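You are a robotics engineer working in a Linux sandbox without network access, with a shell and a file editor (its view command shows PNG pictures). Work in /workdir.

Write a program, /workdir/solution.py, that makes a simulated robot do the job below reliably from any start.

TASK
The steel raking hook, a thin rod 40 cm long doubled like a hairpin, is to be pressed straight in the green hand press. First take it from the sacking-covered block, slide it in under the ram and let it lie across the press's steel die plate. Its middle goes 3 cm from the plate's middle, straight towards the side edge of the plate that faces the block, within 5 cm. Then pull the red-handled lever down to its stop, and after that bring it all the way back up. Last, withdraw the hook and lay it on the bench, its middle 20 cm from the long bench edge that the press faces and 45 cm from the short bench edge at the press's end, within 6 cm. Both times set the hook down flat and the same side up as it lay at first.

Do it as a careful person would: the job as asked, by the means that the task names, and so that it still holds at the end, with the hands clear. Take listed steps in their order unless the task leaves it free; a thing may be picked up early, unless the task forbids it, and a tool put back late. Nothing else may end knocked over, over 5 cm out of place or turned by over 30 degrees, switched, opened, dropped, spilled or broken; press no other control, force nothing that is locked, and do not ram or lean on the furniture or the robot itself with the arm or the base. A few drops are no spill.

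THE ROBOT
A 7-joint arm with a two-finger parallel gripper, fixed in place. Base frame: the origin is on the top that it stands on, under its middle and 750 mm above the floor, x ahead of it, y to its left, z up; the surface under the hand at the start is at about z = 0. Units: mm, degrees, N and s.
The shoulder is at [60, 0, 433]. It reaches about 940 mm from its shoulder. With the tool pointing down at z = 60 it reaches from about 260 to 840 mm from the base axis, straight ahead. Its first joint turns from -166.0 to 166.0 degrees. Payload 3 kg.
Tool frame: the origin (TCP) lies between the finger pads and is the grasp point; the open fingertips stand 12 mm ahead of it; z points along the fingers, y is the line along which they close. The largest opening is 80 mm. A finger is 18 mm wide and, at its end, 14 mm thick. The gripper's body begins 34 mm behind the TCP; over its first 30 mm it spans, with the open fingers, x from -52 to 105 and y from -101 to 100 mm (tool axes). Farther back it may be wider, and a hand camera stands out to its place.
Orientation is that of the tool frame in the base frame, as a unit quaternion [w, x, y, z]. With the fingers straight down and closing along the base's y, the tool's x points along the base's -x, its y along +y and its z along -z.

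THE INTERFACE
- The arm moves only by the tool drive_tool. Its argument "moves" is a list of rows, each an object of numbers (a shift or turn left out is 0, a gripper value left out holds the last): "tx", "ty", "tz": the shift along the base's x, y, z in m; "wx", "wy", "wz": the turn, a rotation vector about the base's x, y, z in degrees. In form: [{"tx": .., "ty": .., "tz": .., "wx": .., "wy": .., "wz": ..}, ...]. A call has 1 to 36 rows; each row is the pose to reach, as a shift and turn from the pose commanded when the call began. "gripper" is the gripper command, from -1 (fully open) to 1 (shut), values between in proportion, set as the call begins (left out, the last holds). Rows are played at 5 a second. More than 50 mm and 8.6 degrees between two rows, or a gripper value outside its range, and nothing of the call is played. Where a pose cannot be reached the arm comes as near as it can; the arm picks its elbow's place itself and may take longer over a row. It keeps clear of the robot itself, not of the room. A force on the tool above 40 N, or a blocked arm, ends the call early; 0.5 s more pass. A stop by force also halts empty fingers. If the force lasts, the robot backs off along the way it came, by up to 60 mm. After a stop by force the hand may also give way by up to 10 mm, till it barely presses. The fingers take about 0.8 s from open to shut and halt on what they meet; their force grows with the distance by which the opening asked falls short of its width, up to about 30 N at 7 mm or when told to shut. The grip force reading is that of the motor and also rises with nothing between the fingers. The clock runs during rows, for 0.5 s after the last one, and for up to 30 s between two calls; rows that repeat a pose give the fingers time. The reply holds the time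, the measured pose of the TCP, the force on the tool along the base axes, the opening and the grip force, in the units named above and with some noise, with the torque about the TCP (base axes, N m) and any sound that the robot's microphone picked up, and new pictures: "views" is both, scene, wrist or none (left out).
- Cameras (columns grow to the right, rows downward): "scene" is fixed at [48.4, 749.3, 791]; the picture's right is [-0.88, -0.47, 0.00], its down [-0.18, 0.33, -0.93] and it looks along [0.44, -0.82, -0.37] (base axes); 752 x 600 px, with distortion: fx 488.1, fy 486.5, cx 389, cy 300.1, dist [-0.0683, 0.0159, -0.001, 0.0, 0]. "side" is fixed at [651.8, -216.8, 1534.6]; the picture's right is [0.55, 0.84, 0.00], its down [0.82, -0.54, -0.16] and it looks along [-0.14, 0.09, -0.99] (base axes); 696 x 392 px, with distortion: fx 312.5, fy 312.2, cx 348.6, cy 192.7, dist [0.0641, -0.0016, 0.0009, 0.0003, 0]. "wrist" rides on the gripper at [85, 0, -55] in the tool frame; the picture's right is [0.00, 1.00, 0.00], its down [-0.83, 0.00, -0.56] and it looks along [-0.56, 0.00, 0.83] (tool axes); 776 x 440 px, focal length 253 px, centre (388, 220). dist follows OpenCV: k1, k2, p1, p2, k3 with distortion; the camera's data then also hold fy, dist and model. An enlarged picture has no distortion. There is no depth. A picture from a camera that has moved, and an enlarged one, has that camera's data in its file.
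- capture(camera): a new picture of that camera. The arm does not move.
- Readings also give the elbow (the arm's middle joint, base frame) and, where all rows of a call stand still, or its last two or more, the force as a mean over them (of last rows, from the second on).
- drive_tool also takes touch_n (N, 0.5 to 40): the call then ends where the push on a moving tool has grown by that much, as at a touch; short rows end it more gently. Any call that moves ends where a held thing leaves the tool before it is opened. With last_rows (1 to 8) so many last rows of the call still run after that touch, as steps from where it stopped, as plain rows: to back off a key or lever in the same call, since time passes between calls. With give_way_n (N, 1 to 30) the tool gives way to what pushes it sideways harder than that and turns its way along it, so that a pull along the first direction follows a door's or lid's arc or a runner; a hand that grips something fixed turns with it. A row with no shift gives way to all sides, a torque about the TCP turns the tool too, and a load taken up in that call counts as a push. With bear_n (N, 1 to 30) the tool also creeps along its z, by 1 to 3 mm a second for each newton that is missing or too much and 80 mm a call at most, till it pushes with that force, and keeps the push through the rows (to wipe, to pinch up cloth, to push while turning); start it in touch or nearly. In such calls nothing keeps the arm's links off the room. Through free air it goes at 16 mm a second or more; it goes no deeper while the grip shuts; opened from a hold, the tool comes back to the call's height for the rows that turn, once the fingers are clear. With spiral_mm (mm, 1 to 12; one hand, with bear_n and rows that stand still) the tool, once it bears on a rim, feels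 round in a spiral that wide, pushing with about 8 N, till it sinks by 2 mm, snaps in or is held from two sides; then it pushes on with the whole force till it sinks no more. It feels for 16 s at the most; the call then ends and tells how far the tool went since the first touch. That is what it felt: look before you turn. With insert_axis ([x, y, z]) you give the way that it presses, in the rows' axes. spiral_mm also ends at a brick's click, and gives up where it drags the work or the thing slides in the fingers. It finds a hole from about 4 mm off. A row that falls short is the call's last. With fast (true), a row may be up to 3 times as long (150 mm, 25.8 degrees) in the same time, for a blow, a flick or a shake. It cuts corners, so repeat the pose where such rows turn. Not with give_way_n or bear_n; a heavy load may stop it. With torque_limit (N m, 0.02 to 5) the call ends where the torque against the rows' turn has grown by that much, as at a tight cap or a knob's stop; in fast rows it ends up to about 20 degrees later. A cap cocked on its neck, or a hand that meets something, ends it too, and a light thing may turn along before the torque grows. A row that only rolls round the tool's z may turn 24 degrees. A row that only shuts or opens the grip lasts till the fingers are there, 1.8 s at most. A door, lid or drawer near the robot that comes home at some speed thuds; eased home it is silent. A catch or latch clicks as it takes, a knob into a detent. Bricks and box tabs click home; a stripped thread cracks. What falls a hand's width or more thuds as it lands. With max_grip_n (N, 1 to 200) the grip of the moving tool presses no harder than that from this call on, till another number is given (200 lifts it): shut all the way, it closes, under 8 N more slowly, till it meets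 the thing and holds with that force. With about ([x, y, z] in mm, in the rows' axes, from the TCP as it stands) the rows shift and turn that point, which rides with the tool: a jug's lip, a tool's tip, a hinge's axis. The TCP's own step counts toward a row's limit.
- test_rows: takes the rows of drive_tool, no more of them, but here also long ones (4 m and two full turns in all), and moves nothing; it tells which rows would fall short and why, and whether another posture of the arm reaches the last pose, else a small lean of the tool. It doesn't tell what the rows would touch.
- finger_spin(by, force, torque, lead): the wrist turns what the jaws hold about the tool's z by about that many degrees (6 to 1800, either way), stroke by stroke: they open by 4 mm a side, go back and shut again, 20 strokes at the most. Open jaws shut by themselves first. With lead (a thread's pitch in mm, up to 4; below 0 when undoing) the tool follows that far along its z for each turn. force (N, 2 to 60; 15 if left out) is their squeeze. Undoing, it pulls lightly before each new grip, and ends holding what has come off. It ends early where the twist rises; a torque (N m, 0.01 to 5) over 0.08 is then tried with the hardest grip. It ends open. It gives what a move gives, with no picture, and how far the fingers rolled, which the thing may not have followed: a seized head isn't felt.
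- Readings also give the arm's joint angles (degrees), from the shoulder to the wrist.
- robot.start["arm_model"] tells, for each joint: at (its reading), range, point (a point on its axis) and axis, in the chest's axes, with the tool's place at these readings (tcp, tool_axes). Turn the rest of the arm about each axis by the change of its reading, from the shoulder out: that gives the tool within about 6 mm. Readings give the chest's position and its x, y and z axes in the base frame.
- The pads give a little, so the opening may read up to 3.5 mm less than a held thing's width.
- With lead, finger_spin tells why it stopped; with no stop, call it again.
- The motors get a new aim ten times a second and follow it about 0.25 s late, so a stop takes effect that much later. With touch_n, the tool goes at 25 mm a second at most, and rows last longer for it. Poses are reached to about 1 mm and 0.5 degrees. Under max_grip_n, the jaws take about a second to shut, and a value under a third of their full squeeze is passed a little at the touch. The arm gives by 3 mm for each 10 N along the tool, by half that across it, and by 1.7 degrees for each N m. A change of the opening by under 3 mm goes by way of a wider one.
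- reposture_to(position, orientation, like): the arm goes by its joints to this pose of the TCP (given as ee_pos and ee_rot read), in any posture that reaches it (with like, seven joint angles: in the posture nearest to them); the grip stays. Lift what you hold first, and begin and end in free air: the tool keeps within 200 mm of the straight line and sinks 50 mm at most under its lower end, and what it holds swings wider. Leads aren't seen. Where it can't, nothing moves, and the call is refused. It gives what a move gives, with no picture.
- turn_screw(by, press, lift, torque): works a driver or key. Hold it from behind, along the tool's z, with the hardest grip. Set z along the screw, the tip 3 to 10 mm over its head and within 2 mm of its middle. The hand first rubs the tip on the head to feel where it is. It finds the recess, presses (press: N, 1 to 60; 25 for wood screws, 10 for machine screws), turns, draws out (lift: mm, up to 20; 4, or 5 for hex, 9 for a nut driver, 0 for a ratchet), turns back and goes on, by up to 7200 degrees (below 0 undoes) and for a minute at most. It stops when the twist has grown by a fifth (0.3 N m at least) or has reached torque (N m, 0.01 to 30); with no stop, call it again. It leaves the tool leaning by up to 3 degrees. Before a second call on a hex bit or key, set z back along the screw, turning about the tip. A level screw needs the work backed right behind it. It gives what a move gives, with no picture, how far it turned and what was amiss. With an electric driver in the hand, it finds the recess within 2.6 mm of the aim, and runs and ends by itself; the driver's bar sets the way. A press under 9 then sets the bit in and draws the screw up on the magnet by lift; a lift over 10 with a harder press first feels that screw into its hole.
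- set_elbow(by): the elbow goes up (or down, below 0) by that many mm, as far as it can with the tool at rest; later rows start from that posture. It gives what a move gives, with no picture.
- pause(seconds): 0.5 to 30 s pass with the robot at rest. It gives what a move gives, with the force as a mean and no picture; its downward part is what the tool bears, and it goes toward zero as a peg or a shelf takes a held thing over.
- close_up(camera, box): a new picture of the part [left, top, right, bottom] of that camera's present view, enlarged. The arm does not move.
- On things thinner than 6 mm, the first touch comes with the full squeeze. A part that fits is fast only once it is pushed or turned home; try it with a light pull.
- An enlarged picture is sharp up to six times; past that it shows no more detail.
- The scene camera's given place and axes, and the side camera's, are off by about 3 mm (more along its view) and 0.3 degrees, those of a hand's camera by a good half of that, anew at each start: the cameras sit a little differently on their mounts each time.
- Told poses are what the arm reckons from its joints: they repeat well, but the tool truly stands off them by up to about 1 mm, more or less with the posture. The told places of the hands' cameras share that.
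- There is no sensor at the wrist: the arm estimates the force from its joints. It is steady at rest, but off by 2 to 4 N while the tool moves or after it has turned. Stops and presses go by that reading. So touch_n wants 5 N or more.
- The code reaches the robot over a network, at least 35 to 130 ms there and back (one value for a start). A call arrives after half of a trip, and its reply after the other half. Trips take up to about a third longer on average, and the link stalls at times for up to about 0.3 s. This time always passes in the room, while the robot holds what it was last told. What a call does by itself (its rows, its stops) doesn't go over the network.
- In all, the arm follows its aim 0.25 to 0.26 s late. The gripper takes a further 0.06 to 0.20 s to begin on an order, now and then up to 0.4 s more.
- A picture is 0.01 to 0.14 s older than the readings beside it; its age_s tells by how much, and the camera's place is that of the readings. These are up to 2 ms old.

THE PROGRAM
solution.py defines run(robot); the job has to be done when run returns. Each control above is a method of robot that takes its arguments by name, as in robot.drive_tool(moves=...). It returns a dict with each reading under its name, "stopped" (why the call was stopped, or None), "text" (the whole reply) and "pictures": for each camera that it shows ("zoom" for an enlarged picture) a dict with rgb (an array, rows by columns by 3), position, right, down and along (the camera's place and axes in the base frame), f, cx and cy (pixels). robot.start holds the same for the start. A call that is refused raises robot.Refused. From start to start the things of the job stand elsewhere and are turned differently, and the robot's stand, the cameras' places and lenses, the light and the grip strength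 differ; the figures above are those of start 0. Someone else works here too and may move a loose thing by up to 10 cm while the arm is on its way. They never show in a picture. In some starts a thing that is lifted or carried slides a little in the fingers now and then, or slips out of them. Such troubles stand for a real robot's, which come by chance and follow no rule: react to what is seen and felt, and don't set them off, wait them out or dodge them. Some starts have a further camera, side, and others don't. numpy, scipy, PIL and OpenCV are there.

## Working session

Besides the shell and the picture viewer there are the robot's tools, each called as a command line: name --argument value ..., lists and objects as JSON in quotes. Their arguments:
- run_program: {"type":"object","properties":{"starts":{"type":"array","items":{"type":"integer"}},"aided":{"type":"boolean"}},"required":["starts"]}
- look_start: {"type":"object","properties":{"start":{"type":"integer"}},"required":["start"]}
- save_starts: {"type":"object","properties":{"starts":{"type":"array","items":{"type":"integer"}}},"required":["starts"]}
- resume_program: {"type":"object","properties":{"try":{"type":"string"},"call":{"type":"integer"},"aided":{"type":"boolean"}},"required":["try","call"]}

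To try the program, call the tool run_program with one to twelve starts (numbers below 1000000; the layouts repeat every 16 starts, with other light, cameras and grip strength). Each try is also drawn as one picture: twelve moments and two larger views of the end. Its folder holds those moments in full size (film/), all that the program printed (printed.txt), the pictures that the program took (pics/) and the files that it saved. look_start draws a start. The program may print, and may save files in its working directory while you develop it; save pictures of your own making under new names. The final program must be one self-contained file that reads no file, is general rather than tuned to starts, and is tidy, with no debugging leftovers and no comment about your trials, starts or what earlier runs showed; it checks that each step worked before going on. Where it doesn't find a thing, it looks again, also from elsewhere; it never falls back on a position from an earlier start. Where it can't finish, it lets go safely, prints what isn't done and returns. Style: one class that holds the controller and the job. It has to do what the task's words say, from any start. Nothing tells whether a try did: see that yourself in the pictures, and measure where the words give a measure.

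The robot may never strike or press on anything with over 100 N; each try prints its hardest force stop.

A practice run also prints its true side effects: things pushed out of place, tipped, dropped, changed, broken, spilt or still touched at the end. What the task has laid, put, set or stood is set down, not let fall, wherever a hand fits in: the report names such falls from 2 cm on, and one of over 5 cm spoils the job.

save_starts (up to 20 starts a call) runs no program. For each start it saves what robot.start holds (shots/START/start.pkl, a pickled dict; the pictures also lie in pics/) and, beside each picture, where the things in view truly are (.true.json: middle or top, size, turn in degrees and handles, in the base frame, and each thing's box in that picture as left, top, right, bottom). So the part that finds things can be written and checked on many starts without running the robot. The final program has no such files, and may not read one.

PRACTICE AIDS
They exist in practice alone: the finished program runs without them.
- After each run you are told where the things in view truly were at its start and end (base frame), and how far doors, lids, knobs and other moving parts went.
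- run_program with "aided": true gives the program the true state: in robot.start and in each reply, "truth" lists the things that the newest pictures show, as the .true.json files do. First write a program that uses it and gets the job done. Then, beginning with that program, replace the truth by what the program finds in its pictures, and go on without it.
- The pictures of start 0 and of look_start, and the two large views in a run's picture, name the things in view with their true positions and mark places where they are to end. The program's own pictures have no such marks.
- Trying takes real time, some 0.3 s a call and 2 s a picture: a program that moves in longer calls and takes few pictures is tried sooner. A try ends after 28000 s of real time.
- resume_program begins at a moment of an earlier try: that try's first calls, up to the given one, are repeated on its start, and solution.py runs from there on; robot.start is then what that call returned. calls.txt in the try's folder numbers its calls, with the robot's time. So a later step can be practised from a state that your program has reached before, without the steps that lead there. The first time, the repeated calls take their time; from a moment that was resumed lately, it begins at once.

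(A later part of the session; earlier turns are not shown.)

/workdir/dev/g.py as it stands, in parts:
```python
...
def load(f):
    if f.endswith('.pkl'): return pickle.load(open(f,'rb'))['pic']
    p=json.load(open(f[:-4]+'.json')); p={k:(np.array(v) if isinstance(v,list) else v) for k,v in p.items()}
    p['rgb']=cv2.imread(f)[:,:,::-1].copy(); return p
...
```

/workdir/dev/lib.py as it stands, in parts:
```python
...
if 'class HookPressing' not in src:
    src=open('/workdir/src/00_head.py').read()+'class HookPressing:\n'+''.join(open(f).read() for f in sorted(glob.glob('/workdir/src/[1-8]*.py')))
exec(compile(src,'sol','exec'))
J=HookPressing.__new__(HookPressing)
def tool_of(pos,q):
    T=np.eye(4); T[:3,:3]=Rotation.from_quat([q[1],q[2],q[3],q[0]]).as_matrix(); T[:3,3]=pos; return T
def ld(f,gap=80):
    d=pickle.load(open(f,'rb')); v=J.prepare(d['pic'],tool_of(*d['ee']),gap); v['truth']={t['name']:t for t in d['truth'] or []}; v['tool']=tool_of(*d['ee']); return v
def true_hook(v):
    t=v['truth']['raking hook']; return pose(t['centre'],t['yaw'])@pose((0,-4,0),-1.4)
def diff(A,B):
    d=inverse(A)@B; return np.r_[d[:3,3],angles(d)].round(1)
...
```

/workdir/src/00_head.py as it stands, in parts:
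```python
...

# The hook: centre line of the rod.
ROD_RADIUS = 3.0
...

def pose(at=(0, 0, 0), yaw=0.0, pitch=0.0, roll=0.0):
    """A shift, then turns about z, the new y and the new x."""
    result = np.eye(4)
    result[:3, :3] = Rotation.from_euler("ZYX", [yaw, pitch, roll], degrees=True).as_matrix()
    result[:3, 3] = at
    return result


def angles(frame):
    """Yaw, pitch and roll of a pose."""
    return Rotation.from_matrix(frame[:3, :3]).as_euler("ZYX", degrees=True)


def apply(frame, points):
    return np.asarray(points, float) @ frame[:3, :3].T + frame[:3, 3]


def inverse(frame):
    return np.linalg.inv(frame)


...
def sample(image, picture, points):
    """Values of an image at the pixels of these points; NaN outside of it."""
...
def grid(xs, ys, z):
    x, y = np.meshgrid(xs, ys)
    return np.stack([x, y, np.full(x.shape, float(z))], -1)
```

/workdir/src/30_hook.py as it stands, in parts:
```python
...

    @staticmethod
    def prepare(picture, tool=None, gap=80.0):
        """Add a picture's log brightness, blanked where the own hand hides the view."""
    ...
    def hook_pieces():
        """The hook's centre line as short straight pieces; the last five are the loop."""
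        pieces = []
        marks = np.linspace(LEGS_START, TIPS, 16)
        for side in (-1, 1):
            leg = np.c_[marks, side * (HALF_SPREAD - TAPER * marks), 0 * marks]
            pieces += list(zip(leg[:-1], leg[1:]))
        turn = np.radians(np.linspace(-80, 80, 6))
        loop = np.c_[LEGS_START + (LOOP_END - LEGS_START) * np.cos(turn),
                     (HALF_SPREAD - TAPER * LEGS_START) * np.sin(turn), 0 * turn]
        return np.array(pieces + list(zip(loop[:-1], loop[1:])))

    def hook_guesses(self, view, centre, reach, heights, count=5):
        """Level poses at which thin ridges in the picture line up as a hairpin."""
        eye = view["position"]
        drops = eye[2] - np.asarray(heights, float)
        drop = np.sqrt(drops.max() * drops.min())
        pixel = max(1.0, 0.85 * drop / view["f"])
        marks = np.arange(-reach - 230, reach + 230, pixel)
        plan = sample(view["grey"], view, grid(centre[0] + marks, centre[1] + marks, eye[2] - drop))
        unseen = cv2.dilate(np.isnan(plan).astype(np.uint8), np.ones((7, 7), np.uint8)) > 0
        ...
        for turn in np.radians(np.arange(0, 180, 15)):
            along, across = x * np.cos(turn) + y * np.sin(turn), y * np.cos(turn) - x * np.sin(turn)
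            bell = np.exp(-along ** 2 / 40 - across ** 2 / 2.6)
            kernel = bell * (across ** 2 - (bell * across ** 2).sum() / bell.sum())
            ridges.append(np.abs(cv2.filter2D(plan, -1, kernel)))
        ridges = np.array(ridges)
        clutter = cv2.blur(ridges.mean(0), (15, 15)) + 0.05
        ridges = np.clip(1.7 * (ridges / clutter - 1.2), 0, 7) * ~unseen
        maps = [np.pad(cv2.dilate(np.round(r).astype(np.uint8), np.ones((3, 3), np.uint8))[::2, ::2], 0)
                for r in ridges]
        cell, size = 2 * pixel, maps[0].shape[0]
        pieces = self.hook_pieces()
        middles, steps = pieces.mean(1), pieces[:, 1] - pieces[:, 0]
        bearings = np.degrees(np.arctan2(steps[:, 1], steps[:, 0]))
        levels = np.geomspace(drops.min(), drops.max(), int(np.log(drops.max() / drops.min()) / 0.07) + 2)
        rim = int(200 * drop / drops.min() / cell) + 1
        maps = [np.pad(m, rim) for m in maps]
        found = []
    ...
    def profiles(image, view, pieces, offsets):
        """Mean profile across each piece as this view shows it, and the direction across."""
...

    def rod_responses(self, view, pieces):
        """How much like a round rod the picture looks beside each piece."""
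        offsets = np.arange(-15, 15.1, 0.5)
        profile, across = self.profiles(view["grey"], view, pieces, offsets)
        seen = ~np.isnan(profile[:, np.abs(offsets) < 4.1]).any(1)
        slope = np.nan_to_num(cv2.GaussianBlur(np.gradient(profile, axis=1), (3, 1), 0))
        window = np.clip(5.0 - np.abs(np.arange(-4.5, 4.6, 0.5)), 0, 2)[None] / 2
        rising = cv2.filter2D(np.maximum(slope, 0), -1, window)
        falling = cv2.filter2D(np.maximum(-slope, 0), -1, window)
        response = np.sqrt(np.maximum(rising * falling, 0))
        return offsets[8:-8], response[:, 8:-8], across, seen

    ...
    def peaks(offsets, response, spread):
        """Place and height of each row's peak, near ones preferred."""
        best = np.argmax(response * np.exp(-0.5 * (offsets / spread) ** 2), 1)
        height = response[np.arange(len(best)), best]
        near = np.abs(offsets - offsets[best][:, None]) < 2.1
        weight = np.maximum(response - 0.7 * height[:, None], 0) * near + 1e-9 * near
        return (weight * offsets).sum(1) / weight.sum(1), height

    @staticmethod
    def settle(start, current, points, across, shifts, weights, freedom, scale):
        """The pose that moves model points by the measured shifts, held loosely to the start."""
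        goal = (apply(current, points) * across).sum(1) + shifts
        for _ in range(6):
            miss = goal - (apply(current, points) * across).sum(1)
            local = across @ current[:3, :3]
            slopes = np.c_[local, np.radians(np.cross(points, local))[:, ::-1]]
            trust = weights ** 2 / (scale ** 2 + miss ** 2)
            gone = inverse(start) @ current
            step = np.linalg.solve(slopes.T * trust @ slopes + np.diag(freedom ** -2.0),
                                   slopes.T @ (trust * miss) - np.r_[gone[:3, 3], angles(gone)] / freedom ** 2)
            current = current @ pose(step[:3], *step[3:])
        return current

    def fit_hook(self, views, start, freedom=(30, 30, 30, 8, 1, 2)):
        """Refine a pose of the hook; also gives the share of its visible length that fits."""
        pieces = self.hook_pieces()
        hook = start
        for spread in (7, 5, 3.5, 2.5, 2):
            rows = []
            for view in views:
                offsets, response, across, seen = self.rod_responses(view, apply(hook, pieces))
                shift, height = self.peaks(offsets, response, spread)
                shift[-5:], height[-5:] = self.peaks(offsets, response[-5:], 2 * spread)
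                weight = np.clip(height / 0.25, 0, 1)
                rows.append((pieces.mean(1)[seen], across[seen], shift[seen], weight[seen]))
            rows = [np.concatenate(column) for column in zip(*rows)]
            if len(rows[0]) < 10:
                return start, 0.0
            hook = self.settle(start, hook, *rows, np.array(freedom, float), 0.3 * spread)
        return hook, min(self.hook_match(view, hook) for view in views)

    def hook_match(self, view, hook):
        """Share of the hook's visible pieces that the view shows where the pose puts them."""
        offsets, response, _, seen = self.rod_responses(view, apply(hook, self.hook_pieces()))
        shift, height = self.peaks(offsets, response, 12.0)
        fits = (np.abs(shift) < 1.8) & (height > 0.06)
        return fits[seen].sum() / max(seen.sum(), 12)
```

View /tmp/a.png

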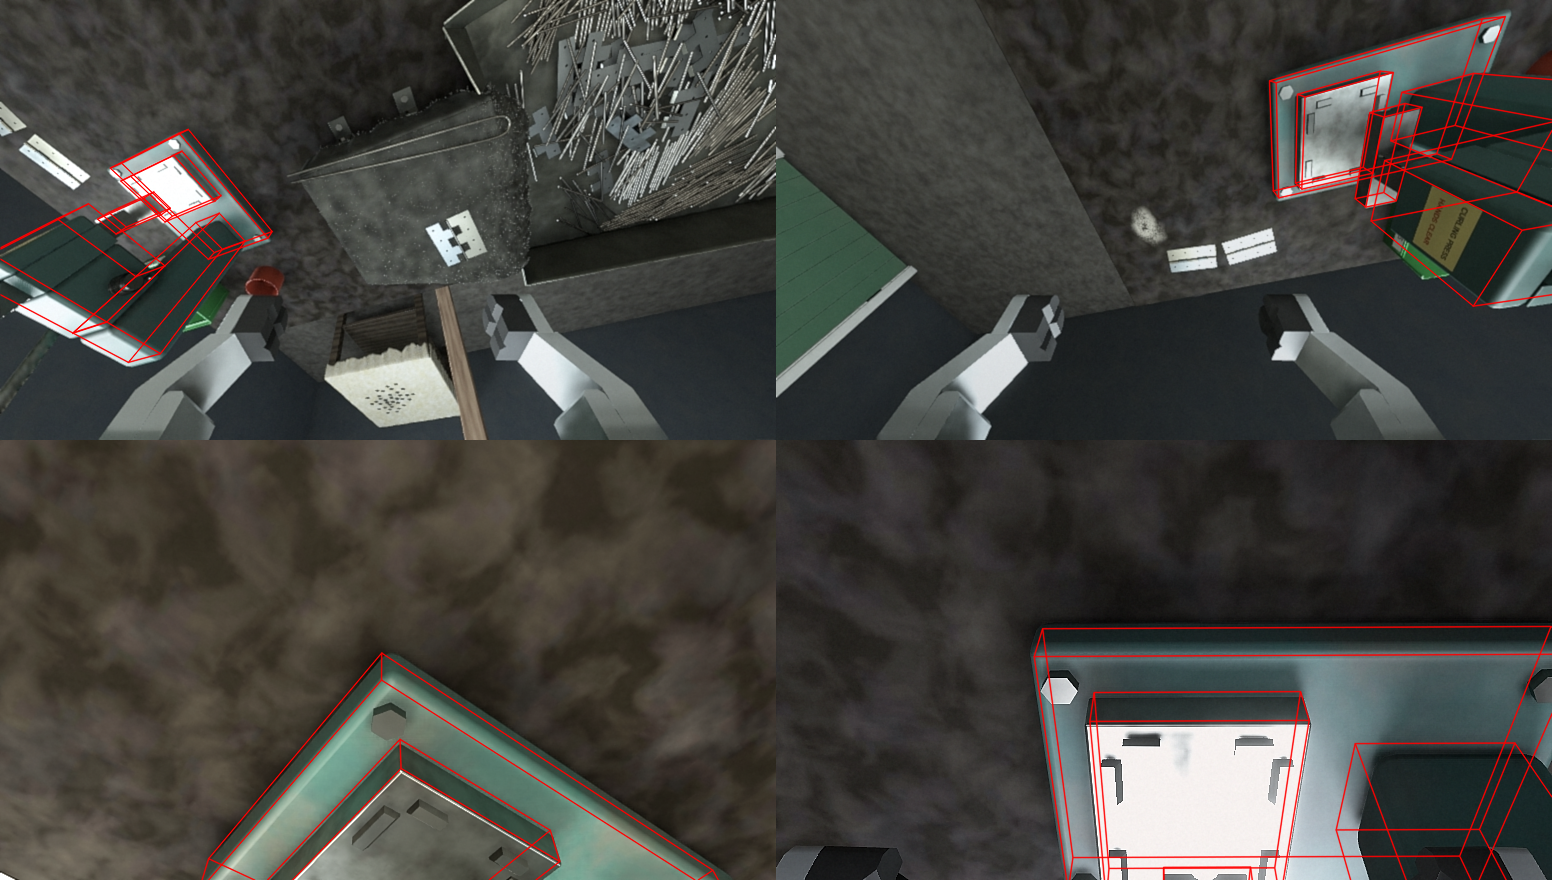

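```bash
cd /workdir; python3 - <<'EOF'
s=open('src/00_head.py').read()
a=s.index('# The hook: centre'); b=s.index('def pose(')
s=s[:a]+'''# The hook: one half of the rod's centre line, from the loop's end to a tip.
ROD_RADIUS = 3.0
LOOP = [(-191.8, 4.5), (-186.0, 11.8), (-174.0, 16.0)]
LEG = [(-174.0, 16.4), (-148.0, 17.1), (-40.0, 14.5), (60.0, 11.7), (195.0, 7.3)]

# The press, in its own frame.
DIE_HEIGHT = 60.0
DIE_HALF = (85.0, 64.0)
PIVOT = np.array([68.0, 78.0, 250.0])
LEVER_LEAN = 15.0
HANDLE = (270.0, 380.0)


'''+s[b:]
open('src/00_head.py','w').write(s)
s=open('src/30_hook.py').read()
a=s.index('        pieces = []\n        marks'); b=s.index('    def hook_guesses')
s=s[:a]+'''        along, half = np.array(LEG).T
        marks = np.linspace(along[0], along[-1], 16)
        leg = np.c_[marks, np.interp(marks, along, half), 0 * marks]
        bend = np.c_[LOOP, np.zeros(len(LOOP))]
        mirror = (1, -1, 1)
        lines = [leg * mirror, leg, np.r_[bend[::-1] * mirror, bend]]
        return np.concatenate([np.stack([line[:-1], line[1:]], 1) for line in lines])

'''+s[b:]
s=s.replace('''        maps = [np.pad(cv2.dilate(np.round(r).astype(np.uint8), np.ones((3, 3), np.uint8))[::2, ::2], 0)
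                for r in ridges]''','''        maps = [cv2.dilate(np.round(r).astype(np.uint8), np.ones((3, 3), np.uint8))[::2, ::2] for r in ridges]''')
# move the shared helpers to their own part
a=s.index('    @staticmethod\n    def prepare'); b=s.index('    @staticmethod\n    def hook_pieces')
prep=s[a:b]; s=s[:a]+s[b:]
a=s.index('    @staticmethod\n    def profiles'); b=s.index('    def rod_responses')
prof=s[a:b]; s=s[:a]+s[b:]
a=s.index('    @staticmethod\n    def peaks'); b=s.index('    def fit_hook')
rest=s[a:b]; s=s[:a]+s[b:]
rest=rest.replace('points, across, shifts, weights, freedom, scale):','marks, freedom, scale):').replace('''        """The pose that moves model points by the measured shifts, held loosely to the start."""
        goal = (apply(current, points) * across).sum(1) + shifts
''','''        """The pose that brings model points to their measured places, held loosely to the start."""
        points, across, goal, weights = (np.concatenate(column) for column in zip(*marks))
        freedom = np.asarray(freedom, float)
''')
open('src/20_see.py','w').write('    # ------------------------------------------------------------ fitting models to pictures\n\n'+prep+prof+rest)
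a=s.index('    def fit_hook'); b=s.index('    def hook_match')
s=s[:a]+'''    def hook_marks(self, view, hook, spread):
        """Where one view shows the pieces of a hook that is about at this pose."""
        pieces = self.hook_pieces()
        offsets, response, across, seen = self.rod_responses(view, apply(hook, pieces))
        shift, height = self.peaks(offsets, response, spread)
        shift[-5:], height[-5:] = self.peaks(offsets, response[-5:], 2 * spread)
        middles = pieces.mean(1)
        goal = (apply(hook, middles) * across).sum(1) + shift
        return middles[seen], across[seen], goal[seen], np.clip(height / 0.2, 0, 1)[seen]

    def fit_hook(self, views, start, freedom=(30, 30, 30, 8, 1, 2), spreads=(7, 5, 3.5, 2.5, 2)):
        """Refine a pose of the hook; also gives how well the worst view agrees."""
        hook = start
        for spread in spreads:
            marks = [self.hook_marks(view, hook, spread) for view in views]
            hook = self.settle(start, hook, marks, freedom, 0.3 * spread)
        return hook, min(self.hook_match(view, hook) for view in views)

    def spot_hook(self, view, centre, reach, heights):
        """The best hook in one view within reach of a centre, and how well it fits."""
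        fits = [self.fit_hook([view], guess) for guess in self.hook_guesses(view, centre, reach, heights)]
        fits = [(hook, match) for hook, match in fits if heights[0] - 50 < hook[2, 3] < heights[1] + 50]
        best = max((match for _, match in fits), default=0.0)
        return next((fit for fit in fits if fit[1] > best - 0.05), (None, 0.0))

    def merge_hook(self, views, hooks):
        """One pose in space from the poses that fit single views."""
        marks = [self.hook_marks(view, hook, 2.0) for view, hook in zip(views, hooks)]
        freedom = (30, 30, 50, 8, 10, 20)
        hook = hooks[-1]
        for scale in (10.0, 3.0, 1.0):
            hook = self.settle(hooks[-1], hook, marks, freedom, scale)
        return self.fit_hook(views, hook, freedom, (2.5, 2))

'''+s[b:]
open('src/30_hook.py','w').write(s)
EOF
cat > src/25_press.py <<'EOF'
    # ------------------------------------------------------------ seeing the press and the bench

    @staticmethod
    def colours(view):
        """How much each pixel is like the press's green and like the handle's red, 0 to 1."""
        rgb = cv2.blur(np.asarray(view["rgb"], np.float32), (3, 3))
        cast = np.median((rgb + 8) / (rgb.mean(2, keepdims=True) + 8), axis=(0, 1))
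        red, green, blue = np.moveaxis(rgb / cast + 4, 2, 0)
        paint = (np.clip((green / red - 1.12) / 0.12, 0, 1)
                 * np.clip((0.27 - np.abs(blue / green - 0.97)) / 0.08, 0, 1))
        handle = np.clip((red / np.maximum(green, blue) - 1.3) / 0.3, 0, 1)
        return np.dstack([paint, handle]).astype(np.float32)

    @staticmethod
    def lever_point(radius, turn):
        """A point on the lever, in the press frame, with the lever pulled by this angle."""
        lean = np.radians(LEVER_LEAN - turn)
        return PIVOT + np.multiply.outer(radius, [0.0, np.sin(lean), np.cos(lean)])

    def press_guess(self, views, near=None):
        """The pose at which the press's colours fit all views best, and its score up to 1."""
        body = [(x, y, z) for x in (-28, 28) for y in (135, 195) for z in (10, 100, 190, 280)]
        body += [(x, y, z) for x in (-28, 28) for y in (-35, 40) for z in (200, 280)]
        foot = [(x, y, -28) for x in (-100, 100) for y in (-45, 10, 70, 130, 180)]
        foot += [(x, -86, -28) for x in (-60, 0, 60)]
        bare = [(x, y, -55) for x in (-130, 130) for y in (-70, 0, 70, 140, 210)]
        bare += [(x, -116, -55) for x in (-80, 0, 80)] + [(x, y, 0) for x in (-68, 68) for y in (-48, 48)]
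        handle = self.lever_point(np.linspace(HANDLE[0] + 10, HANDLE[1] - 10, 5), 0)
        groups = [(body, (0.4, 0)), (foot, (0.35, 0)), (bare, (-0.3, 0)), (handle, (0, 0.25))]
        points = np.concatenate([group for group, _ in groups])
        weights = np.concatenate([np.tile(w, (len(group), 1)) / len(group) for group, w in groups])
        masks = [self.colours(view) for view in views]

        def best_of(spots, yaws):
            scores = np.zeros((len(yaws), len(spots)))
            for row, yaw in zip(scores, yaws):
                cloud = spots[:, None] + apply(pose(yaw=yaw), points)
                for mask, view in zip(masks, views):
                    row += (np.nan_to_num(sample(mask, view, cloud), nan=0.3) * weights).sum((1, 2))
            i, j = np.unravel_index(scores.argmax(), scores.shape)
            return pose(spots[j], yaws[i]), scores[i, j] / len(views)

        if near is None:
            spots = grid(np.arange(-300, 1200, 30), np.arange(-1100, 1101, 30), DIE_HEIGHT).reshape(-1, 3)
            near, _ = best_of(spots[np.linalg.norm(spots, axis=1) < 1200], np.arange(0, 360, 12))
        for step, turn in ((10, 4), (3, 1)):
            marks = np.arange(-5, 6)
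            spots = near[:3, 3] + grid(marks * step, marks * step, 0).reshape(-1, 3)
            near, score = best_of(spots, angles(near)[0] + marks * turn)
        return near, score

    def fit_die(self, views, start, freedom=(10, 10, 4, 3, 0.01, 0.01), spreads=(6, 4, 2.5, 1.5)):
        """Refine the press's pose on the die plate's edges; also gives the share that fits."""
        corners = np.array([(-1, -1, 0), (1, -1, 0), (1, 1, 0), (-1, 1, 0)]) * (*DIE_HALF, 0)
        lines = [np.linspace(a, b, 9) for a, b in zip(corners, np.roll(corners, -1, 0))]
        pieces = np.concatenate([np.stack([line[:-1], line[1:]], 1) for line in lines])
        middles = pieces.mean(1)
        offsets = np.arange(-12, 12.1, 0.5)
        images = [np.log(np.asarray(view["rgb"], np.float32)[..., 0] + 12) + 0 * view["grey"] for view in views]
        press = start
        for spread in spreads:
            marks, fitting = [], []
            for image, view in zip(images, views):
                placed = apply(press, pieces)
                profile, across = self.profiles(image, view, placed, offsets)
                seen = ~np.isnan(profile[:, np.abs(offsets) < 3]).any(1)
                seen &= ~self.behind_ram(middles, apply(inverse(press), view["position"]))
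                slope = np.nan_to_num(cv2.GaussianBlur(np.gradient(profile, axis=1), (3, 1), 0))
                inward = np.sign(((press[:3, 3] - placed.mean(1)) * across).sum(1))[:, None]
                shift, height = self.peaks(offsets, np.maximum(slope * inward, -0.4 * slope * inward), spread)
                goal = (placed.mean(1) * across).sum(1) + shift
                marks.append((middles[seen], across[seen], goal[seen], np.clip(height / 0.06, 0, 1)[seen]))
                fitting += list(((np.abs(shift) < 1.5) & (height > 0.025))[seen])
            press = self.settle(start, press, marks, freedom, 0.35 * spread)
        return press, sum(fitting) / max(len(fitting), 8)

    @staticmethod
    def behind_ram(points, eye):
        """Which points of the press frame the punch, the ram or the head hide from an eye."""
        path = points[:, None] + (eye - points[:, None]) * np.linspace(0, 1, 150)[:, None]
        blocks = [((-70, -24, 87), (70, 24, 117)), ((-24, -24, 110), (24, 24, 410)),
                  ((-48, -60, 170), (48, 225, 305)), ((-48, 110, -30), (48, 225, 305))]
        return np.any([((path > low) & (path < high)).all(2).any(1) for low, high in blocks], 0)

    def bench_edge(self, views, outward, span):
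        """The bench's edge in a direction from the press, as (normal, distance) in the press frame.

        An edge of the bench top lies at the same place in all views, lines beyond it do not.
        """
        distances = np.arange(130.0, 900, 2.0)
        images = [np.log(np.asarray(view["rgb"], np.float32) + 12) + 0 * view["grey"][..., None] for view in views]
        best = (0.0, None, None)
        for turn in outward + np.arange(-12, 12.1, 0.5):
            frame = pose((0, 0, -DIE_HEIGHT), turn)
            plan = apply(self.press @ frame, grid(distances, np.arange(span[0], span[1], 4.0), 0))
            steps = []
            for image, view in zip(images, views):
                strip = sample(image, view, plan)
                step = cv2.blur(np.nan_to_num(strip[:, 6:] - strip[:, :-6]), (1, 5))
                step = np.median(step, 0)
                steps.append(np.linalg.norm(step, axis=1) + 3 * step.std(1))
            step = np.convolve(np.min(steps, 0), np.ones(5) / 5, "same")
            if step.max() > best[0]:
                best = (step.max(), frame[:2, 0], distances[step.argmax() + 3])
        return best[1:] if best[0] > 0.06 else None, best[0]

EOF
cat > /tmp/t5.py <<'EOF'
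import sys; sys.path.insert(0,'/workdir/dev')
from lib import *
PR=pose((799,-247,60),-45)
for s in range(16):
    S=pickle.load(open(f'/workdir/shots/{s}/start.pkl','rb')); t=time.time()
    V={c:J.prepare(p,tool_of(S['ee_pos'],S['ee_rot']) if c=='wrist' else None) for c,p in S['pictures'].items()}
    g,sc=J.press_guess([V['scene'],V['wrist']]); print(s,diff(PR,g)[[0,1,3]],round(sc,2),'%.1fs'%(time.time()-t),end=' ')
    if 1<=s<=8:
        d=f'/workdir/runs/007_start{s}/'; P=[ld(d+n+'.pkl') for n in ('P1','P2','B1')]
        g,sc=J.press_guess(P,g); print(diff(PR,g)[[0,1,3]],round(sc,2),end=' ')
        g,q=J.fit_die(P,g); print(diff(PR,g)[:4],round(q,2),end=' '); J.press=g
        print(J.bench_edge([P[2],P[0]],-90,(-150,250)),J.bench_edge([P[2],P[1]],0,(-480,-130)),end='')
    print()
for s in range(1,9):
    d=f'/workdir/runs/007_start{s}/'
    v=ld(d+'H1.pkl'); T=true_hook(v)
    h1,q1=J.spot_hook(v,(520,200),300,(0,250))
    v2=ld(d+'H2.pkl'); h2,q2=J.spot_hook(v2,h1[:2,3],120,(h1[2,3]-35,h1[2,3]+35))
    h,q=J.merge_hook([v,v2],[h1,h2]); print(s,round(q1,2),round(q2,2),diff(T,h),round(q,2),end=' ')
    v3=ld(d+'H3.pkl',60); h3,q3=J.fit_hook([v3],h,(3,8,3,2,1,2)); h,q=J.merge_hook([v2,v3],[h2,h3]); print(round(q3,2),diff(T,h),round(q,2))
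EOF
python3 /tmp/t5.py | sed 's/np.float[0-9]*//g; s/array//g'
```

```text
0 [-12.7   7.1  -1. ] 0.72 1.3s 
1 [-2.8 -1.4  1. ] 0.69 1.2s [-14.8   0.7   1. ] 0.43 [-6.6  0.9 -6.1  1. ] 0.26 ((([-0.03, -1.  ]), (520.0)), (0.3660969853401184)) ((([ 1.  , -0.03]), (434.0)), (0.9808629274368287))
2 [-9.9 -4.2  4. ] 0.73 1.3s [-17.    1.4   1. ] 0.47 [-14.4  -1.7   0.3  -0.2] 0.47 ((([ 0.16, -0.99]), (426.0)), (0.23275854587554934)) ((([1.  , 0.03]), (414.0)), (1.0045133590698243))
3 [ 0.7 -3.5 -3. ] 0.72 1.4s [-12.7  -8.5  -3. ] 0.47 [ 3.2  0.8 -1.5 -0.2] 0.88 ((([ 0.01, -1.  ]), (516.0)), (0.45871022939682016)) ((([ 1.  , -0.02]), (410.0)), (0.3038154929876328))
4 [ 9.9 -1.4 -1. ] 0.77 1.5s [-11.3 -12.7  -5. ] 0.48 [-0.8 -3.9  4.   0.1] 0.64 ((([-0.01, -1.  ]), (516.0)), (0.3996221274137497)) ((([1.  , 0.02]), (404.0)), (0.7623505592346193))
5 [-6.4  7.8 -2. ] 0.77 1.9s [-14.1 -11.3  -0. ] 0.47 [ -2.6  -4.4 -14.9  -0.1] 0.56 ((([-0.03, -1.  ]), (522.0)), (0.2465887427330017)) ((([ 1.  , -0.02]), (444.0)), (0.2594356268644333))
6 [-11.3  -1.4  -1. ] 0.77 1.2s [-14.1   4.2   1. ] 0.45 [-9.   3.7 -4.4 -0. ] 0.28 ((([ 0.01, -1.  ]), (522.0)), (0.21679943203926086)) ((([ 1.  , -0.02]), (438.0)), (0.7682434916496278))
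7 [-9.2  4.9 -2. ] 0.62 0.8s [-15.6  -7.1   1. ] 0.44 [-12.8   1.   -3.6  -0.1] 0.36 ((([-0.06, -1.  ]), (510.0)), (0.2508083999156952)) ((([1., 0.]), (428.0)), (0.9689788937568665))
8 [-11.3  -1.4  -3. ] 0.77 1.2s [-14.8 -10.6  -2. ] 0.48 [-16.9  -0.6  -0.9  -0.2] 0.44 ((([ 0., -1.]), (516.0)), (0.37416761517524716)) ((([1., 0.]), (428.0)), (0.47790537476539613))
9 [ 5.7  1.4 -6. ] 0.66 1.3s 
10 [-5.7  2.8 -1. ] 0.76 1.1s 
11 [ 0.   5.7 -2. ] 0.76 1.2s 
12 [-1.4 -5.7 -1. ] 0.71 1.2s 
13 [-72.1  41.  -29. ] 0.58 1.2s 
14 [-11.3  12.7  -4. ] 0.75 1.2s 
15 [-18.4  -4.2  -0. ] 0.65 1.2s 
1 0.69 1.0 [-0.1 -2.9  5.4 -0.3 -1.2 -4.1] 0.77 1.0 [ 1.1 -1.2  0.1 -0.2 -0.8 -0.3] 1.0
2 1.0 1.0 [-1.5 -0.8 -2.5  0.6  0.8  1.6] 1.0 1.0 [-1.9 -1.3 -1.   0.2 -0.3  1.2] 1.0
3 1.0 1.0 [-0.5 -0.3  4.4  0.9  2.3 -3.6] 1.0 1.0 [-1.6  1.4 -1.1 -0.1 -0.6  0.2] 1.0
4 0.97 1.0 [-1.7 -0.6 -1.6 -0.2 -0.9 -1.5] 0.91 1.0 [-1.5 -2.2  1.   0.1 -0.4 -0.4] 1.0
5 1.0 1.0 [-4.6  0.1 -2.6 -0.7 -0.1  4.1] 1.0 1.0 [-3.8 -0.6  1.3 -0.6  0.   1.4] 1.0
6 1.0 1.0 [  8.  -11.7  37.7   0.9   2.1 -17.9] 0.8 0.46 [ 0.5 -0.3  1.8 -0.  -0.3 -0.9] 1.0
7 1.0 1.0 [ -7.4   9.  -27.5  -0.1   0.1  20.2] 0.66 0.5 [-2.4  2.1 -3.9 -0.1 -0.4  3.3] 0.96
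8 0.94 1.0 [ 0.9 -2.9  7.4  0.4  2.3  2.4] 0.94 0.88 [-1.5  1.1 -3.9 -0.3  0.4 13.5] 0.92
```

```bash
cd /workdir; python3 - <<'EOF'
s=open('src/25_press.py').read()
a=s.index('    def fit_die'); b=s.index('    @staticmethod\n    def behind_ram')
s=s[:a]+'''    def die_responses(self, view, press, offsets):
        """Pieces of the die plate's rim in sight, and how much the picture shows a rim beside each."""
        corners = np.array([(-1, -1, 0), (1, -1, 0), (1, 1, 0), (-1, 1, 0)]) * (*DIE_HALF, 0)
        lines = [np.linspace(a, b, 9) for a, b in zip(corners, np.roll(corners, -1, 0))]
        pieces = np.concatenate([np.stack([line[:-1], line[1:]], 1) for line in lines])
        middles = pieces.mean(1)
        redness = np.log(np.asarray(view["rgb"], np.float32)[..., 0] + 12) + 0 * view["grey"]
        profile, across = self.profiles(redness, view, apply(press, pieces), offsets)
        seen = ~np.isnan(profile[:, np.abs(offsets) < 3]).any(1)
        seen &= ~self.behind_ram(middles, apply(inverse(press), view["position"]))
        slope = np.nan_to_num(cv2.GaussianBlur(np.gradient(profile, axis=1), (3, 1), 0))
        slope *= -np.sign((middles @ press[:3, :3].T * across).sum(1))[:, None]
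        return middles[seen], across[seen], np.maximum(slope, -0.4 * slope)[seen]

    def vote_die(self, views, start):
        """The pose within 35 mm and 8 degrees at which most of the die plate's rim shows."""
        offsets = np.arange(-50, 50.1, 0.5)
        steps = np.arange(-35, 35.1, 2.0)
        changes = np.array([(x, y, turn) for x in steps for y in steps for turn in range(-8, 9)])
        votes = np.zeros(len(changes))
        for view in views:
            for middle, across, response in zip(*self.die_responses(view, start, offsets)):
                local = across @ start[:3, :3]
                shifts = changes @ [local[0], local[1], np.radians(np.cross(middle, local)[2])]
                votes += np.interp(shifts, offsets, np.convolve(np.tanh(response / 0.08), np.hanning(9), "same"))
        x, y, turn = changes[votes.argmax()]
        return start @ pose((x, y, 0), turn)

    def fit_die(self, views, start, freedom=(10, 10, 3, 3, 0.01, 0.01)):
        """Refine the press's pose on the die plate's rim; also gives the share of it that fits."""
        offsets = np.arange(-12, 12.1, 0.5)
        press = start
        for spread in (4, 3, 2, 1.5):
            marks, fitting = [], []
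            for view in views:
                middles, across, response = self.die_responses(view, press, offsets)
                shift, height = self.peaks(offsets, response, spread)
                goal = (apply(press, middles) * across).sum(1) + shift
                marks.append((middles, across, goal, np.clip(height / 0.06, 0, 1)))
                fitting += list((np.abs(shift) < 1.8) & (height > 0.025))
            press = self.settle(start, press, marks, freedom, 0.35 * spread)
        return press, sum(fitting) / max(len(fitting), 8)

'''+s[b:]
open('src/25_press.py','w').write(s)
EOF
cat > /tmp/t5.py <<'EOF'
import sys; sys.path.insert(0,'/workdir/dev')
from lib import *
PR=pose((799,-247,60),-45)
for s in range(16):
    S=pickle.load(open(f'/workdir/shots/{s}/start.pkl','rb')); t=time.time()
    V={c:J.prepare(p,tool_of(S['ee_pos'],S['ee_rot']) if c=='wrist' else None) for c,p in S['pictures'].items()}
    g,sc=J.press_guess(list(V.values())); print(s,diff(PR,g)[[0,1,3]],round(sc,2),end=' ')
    if 1<=s<=8:
        d=f'/workdir/runs/007_start{s}/'; P=[ld(d+n+'.pkl') for n in ('P1','P2','B1')]
        g,sc=J.press_guess(P,g); g=J.vote_die(P,g); print(diff(PR,g)[[0,1,3]],end=' ')
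        g,q=J.fit_die(P,g); print(diff(PR,g)[:4],round(q,2),end=' '); J.press=g
        v=ld(d+'G4.pkl',33); g2,q=J.fit_die([v],g,(3,3,1,0.5,.01,.01)); print('hover',diff(PR,g2)[:4],round(q,2),end=' ')
        n=v['tool']@pose((0,0,0),180,0,180)@pose(pitch=15)@pose((35,0,-11)); 
        h,q=J.fit_hook([v],n,(2,3,3,2,5,1),(3.5,2.5,2,2)); print(diff(true_hook(v),h),round(q,2),end='')
    print()
EOF
python3 /tmp/t5.py | sed 's/np.float[0-9]*//g; s/array//g'
```

```text
0 [-7.1  8.5 -0. ] 0.75 
1 [-15.6   2.8  -1. ] 0.68 [  1.4 -46.6  -0. ] [  0.8 -45.5   2.8   0.3] 0.49 hover [  1.  -47.4   2.8  -0.2] 0.33 [ 0.9 -1.7  1.  -0.   2.6 -0. ] 1.0
2 [-11.3  -1.4  -4. ] 0.75 [ 0.8 -1.2 -0. ] [-0.2 -1.8  1.4 -0.1] 0.89 hover [-0.9 -5.8  2.1 -0.3] 0.87 [-0.5 -1.6  0.4 -0.6 -0.   0.1] 1.0
3 [ 0.7 -3.5 -3. ] 0.75 [ 2.7 -0.3 -0. ] [ 3.3  0.8 -1.5 -0.2] 0.89 hover [ 0.9  1.2  0.4 -0.3] 0.94 [ 0.7  1.  -0.5 -0.7 -0.2 -0. ] 1.0
4 [-11.3  -5.7  -4. ] 0.78 [ 0.9 -4.7 -0. ] [ 0.2 -2.8  2.3  0.1] 0.64 hover [ 0.1 -6.8  3.5 -0. ] 0.81 [ 0.8 -1.   2.8 -0.8 -0.4  0. ] 1.0
5 [-4.2  5.7 -1. ] 0.77 [ 2.7 -1.6 -0. ] [ 0.1 -1.2  4.2 -0.1] 0.83 hover [-2.9 -6.   3.7 -0.3] 0.87 [-0.7 -1.7  1.3 -0.1 -0.4 -0.1] 1.0
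6 [-8.5  5.7 -1. ] 0.77 [ 4.4  1.  -0. ] [ 2.2 -2.3  2.4 -0.3] 0.67 hover [ 0.5 -5.1  3.4 -0.3] 0.75 [ 0.8 -0.9  1.  -0.4 -0.3  0.1] 1.0
7 [-4.9  4.9 -1. ] 0.72 [ 0.8 -1.2 -0. ] [ 1.5 -0.5 -0.5 -0.1] 0.78 hover [ 1.2 -5.   1.  -0.3] 0.81 [ 1.4  0.5 -0.8 -0.5  0.2  0.4] 1.0
8 [-7.1 -1.4 -3. ] 0.77 [ 1.1 -0.2 -0. ] [ 2.  -0.9  0.6 -0.4] 0.64 hover [-0.3 -6.1  0.8 -0.5] 0.69 [-0.7  7.9  1.5 -3.4  3.8  0.1] 0.5
9 [-6.4  7.8 -0. ] 0.69 
10 [ 2.8 -5.7  1. ] 0.77 
11 [ 0.   5.7 -1. ] 0.75 
12 [-2.8 -5.7 -1. ] 0.73 
13 [ 2.1  3.5 -2. ] 0.67 
14 [-4.2  9.9 -2. ] 0.76 
15 [-8.5  1.4 -6. ] 0.67 
```

```bash
cd /workdir; ls; ls src dev runs; cat src/00_head.py src/20_see.py
```

```text
dev
pics
runs
shots
solution.py
src
start0
dev:
base.py
e1.py
e2.py
e3.py
e4.py
e5.py
g.py
kin.py
lib.py
v.py

runs:
002_start0
003_start0
004_start0
005_start0
006_start0
007_start1
007_start2
007_start3
007_start4
007_start5
007_start6
007_start7
007_start8

src:
00_head.py
20_see.py
25_press.py
30_hook.py
"""Press the raking hook straight in the hand press and lay it on the bench.

Lengths are in mm, angles in degrees, poses are 4 x 4 matrices.
Press frame: origin in the middle of the die plate's top, x to the side of the
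lever, y towards the column, z up.
Hook frame: origin in its middle, x from the loop to the tips, z up.
"""
import cv2
import numpy as np
from scipy.spatial.transform import Rotation

UP = np.array([0.0, 0.0, 1.0])

# The hook: one half of the rod's centre line, from the loop's end to a tip.
ROD_RADIUS = 3.0
LOOP = [(-191.8, 4.5), (-186.0, 11.8), (-174.0, 16.0)]
LEG = [(-174.0, 16.4), (-148.0, 17.1), (-40.0, 14.5), (60.0, 11.7), (195.0, 7.3)]

# The press, in its own frame.
DIE_HEIGHT = 60.0
DIE_HALF = (85.0, 64.0)
PIVOT = np.array([68.0, 78.0, 250.0])
LEVER_LEAN = 15.0
HANDLE = (270.0, 380.0)


def pose(at=(0, 0, 0), yaw=0.0, pitch=0.0, roll=0.0):
    """A shift, then turns about z, the new y and the new x."""
    result = np.eye(4)
    result[:3, :3] = Rotation.from_euler("ZYX", [yaw, pitch, roll], degrees=True).as_matrix()
    result[:3, 3] = at
    return result


def angles(frame):
    """Yaw, pitch and roll of a pose."""
    return Rotation.from_matrix(frame[:3, :3]).as_euler("ZYX", degrees=True)


def apply(frame, points):
    return np.asarray(points, float) @ frame[:3, :3].T + frame[:3, 3]


def inverse(frame):
    return np.linalg.inv(frame)


def unit(vectors):
    return vectors / np.linalg.norm(vectors, axis=-1, keepdims=True)


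def wrap(angle):
    return (angle + 180.0) % 360.0 - 180.0


def project(picture, points):
    """Pixels (column, row) of points in the base frame; negative where out of sight."""
    ray = np.asarray(points, float) - picture["position"]
    depth = ray @ picture["along"]
    ahead = depth > 1.0
    depth = np.where(ahead, depth, 1.0)
    x, y = ray @ picture["right"] / depth, ray @ picture["down"] / depth
    if picture.get("dist") is not None:
        k1, k2, p1, p2, k3 = picture["dist"]
        r2 = x * x + y * y
        ahead &= r2 < 2.5
        gain = 1 + r2 * (k1 + r2 * (k2 + r2 * k3))
        x, y = (x * gain + 2 * p1 * x * y + p2 * (r2 + 2 * x * x),
                y * gain + p1 * (r2 + 2 * y * y) + 2 * p2 * x * y)
    pixels = np.stack([picture["cx"] + picture["f"] * x,
                       picture["cy"] + picture.get("fy", picture["f"]) * y], -1) - 0.5
    return np.where(ahead[..., None], pixels, -1e4)


def sample(image, picture, points):
    """Values of an image at the pixels of these points; NaN outside of it."""
    pixels = project(picture, points).astype(np.float32)
    rows = pixels.reshape(-1, pixels.shape[-2], 2)
    values = cv2.remap(image, rows, None, cv2.INTER_LINEAR,
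                       borderMode=cv2.BORDER_CONSTANT, borderValue=(np.nan,) * 4)
    return values.reshape(pixels.shape[:-1] + image.shape[2:])


def grid(xs, ys, z):
    x, y = np.meshgrid(xs, ys)
    return np.stack([x, y, np.full(x.shape, float(z))], -1)


    # ------------------------------------------------------------ fitting models to pictures

    @staticmethod
    def prepare(picture, tool=None, gap=80.0):
        """Add a picture's log brightness, blanked where the own hand hides the view."""
        view = dict(picture)
        for key in ("position", "right", "down", "along"):
            view[key] = np.asarray(view[key], float)
        grey = np.log(np.asarray(view["rgb"], np.float32).mean(2) + 12.0)
        if tool is not None:
            hidden = np.zeros(grey.shape, np.uint8)
            parts = [((-30, 32), (-100, 100), (-45, -35))]
            for side in (-1, 1):
                inner = gap / 2 - 1
                parts.append(((-10, 10), (side * inner, side * (inner + 17)), (-14, 13)))
                parts.append(((-12, 12), (side * (inner + 3), side * (inner + 30)), (-40, -10)))
            for xs, ys, zs in parts:
                corners = apply(tool, [(x, y, z) for x in xs for y in ys for z in zs])
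                pixels = np.round(project(view, corners)).astype(np.int32)
                cv2.fillConvexPoly(hidden, cv2.convexHull(pixels), 1)
            grey[hidden > 0] = np.nan
        view["grey"] = grey
        return view

    @staticmethod
    def profiles(image, view, pieces, offsets):
        """Mean profile across each piece as this view shows it, and the direction across."""
        middles = pieces.mean(1)
        across = unit(np.cross(pieces[:, 1] - pieces[:, 0], middles - view["position"]))
        share = np.linspace(0.04, 0.96, 12)[None, :, None]
        line = pieces[:, :1] * (1 - share) + pieces[:, 1:] * share
        points = line[:, :, None] + across[:, None, None] * offsets[:, None]
        return sample(image, view, points).mean(1), across

    @staticmethod
    def peaks(offsets, response, spread):
        """Place and height of each row's peak, near ones preferred."""
        best = np.argmax(response * np.exp(-0.5 * (offsets / spread) ** 2), 1)
        height = response[np.arange(len(best)), best]
        near = np.abs(offsets - offsets[best][:, None]) < 2.1
        weight = np.maximum(response - 0.7 * height[:, None], 0) * near + 1e-9 * near
        return (weight * offsets).sum(1) / weight.sum(1), height

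    @staticmethod
    def settle(start, current, marks, freedom, scale):
        """The pose that brings model points to their measured places, held loosely to the start."""
        points, across, goal, weights = (np.concatenate(column) for column in zip(*marks))
        freedom = np.asarray(freedom, float)
        for _ in range(6):
            miss = goal - (apply(current, points) * across).sum(1)
            local = across @ current[:3, :3]
            slopes = np.c_[local, np.radians(np.cross(points, local))[:, ::-1]]
            trust = weights ** 2 / (scale ** 2 + miss ** 2)
            gone = inverse(start) @ current
            step = np.linalg.solve(slopes.T * trust @ slopes + np.diag(freedom ** -2.0),
                                   slopes.T @ (trust * miss) - np.r_[gone[:3, 3], angles(gone)] / freedom ** 2)
            current = current @ pose(step[:3], *step[3:])
        return current
```

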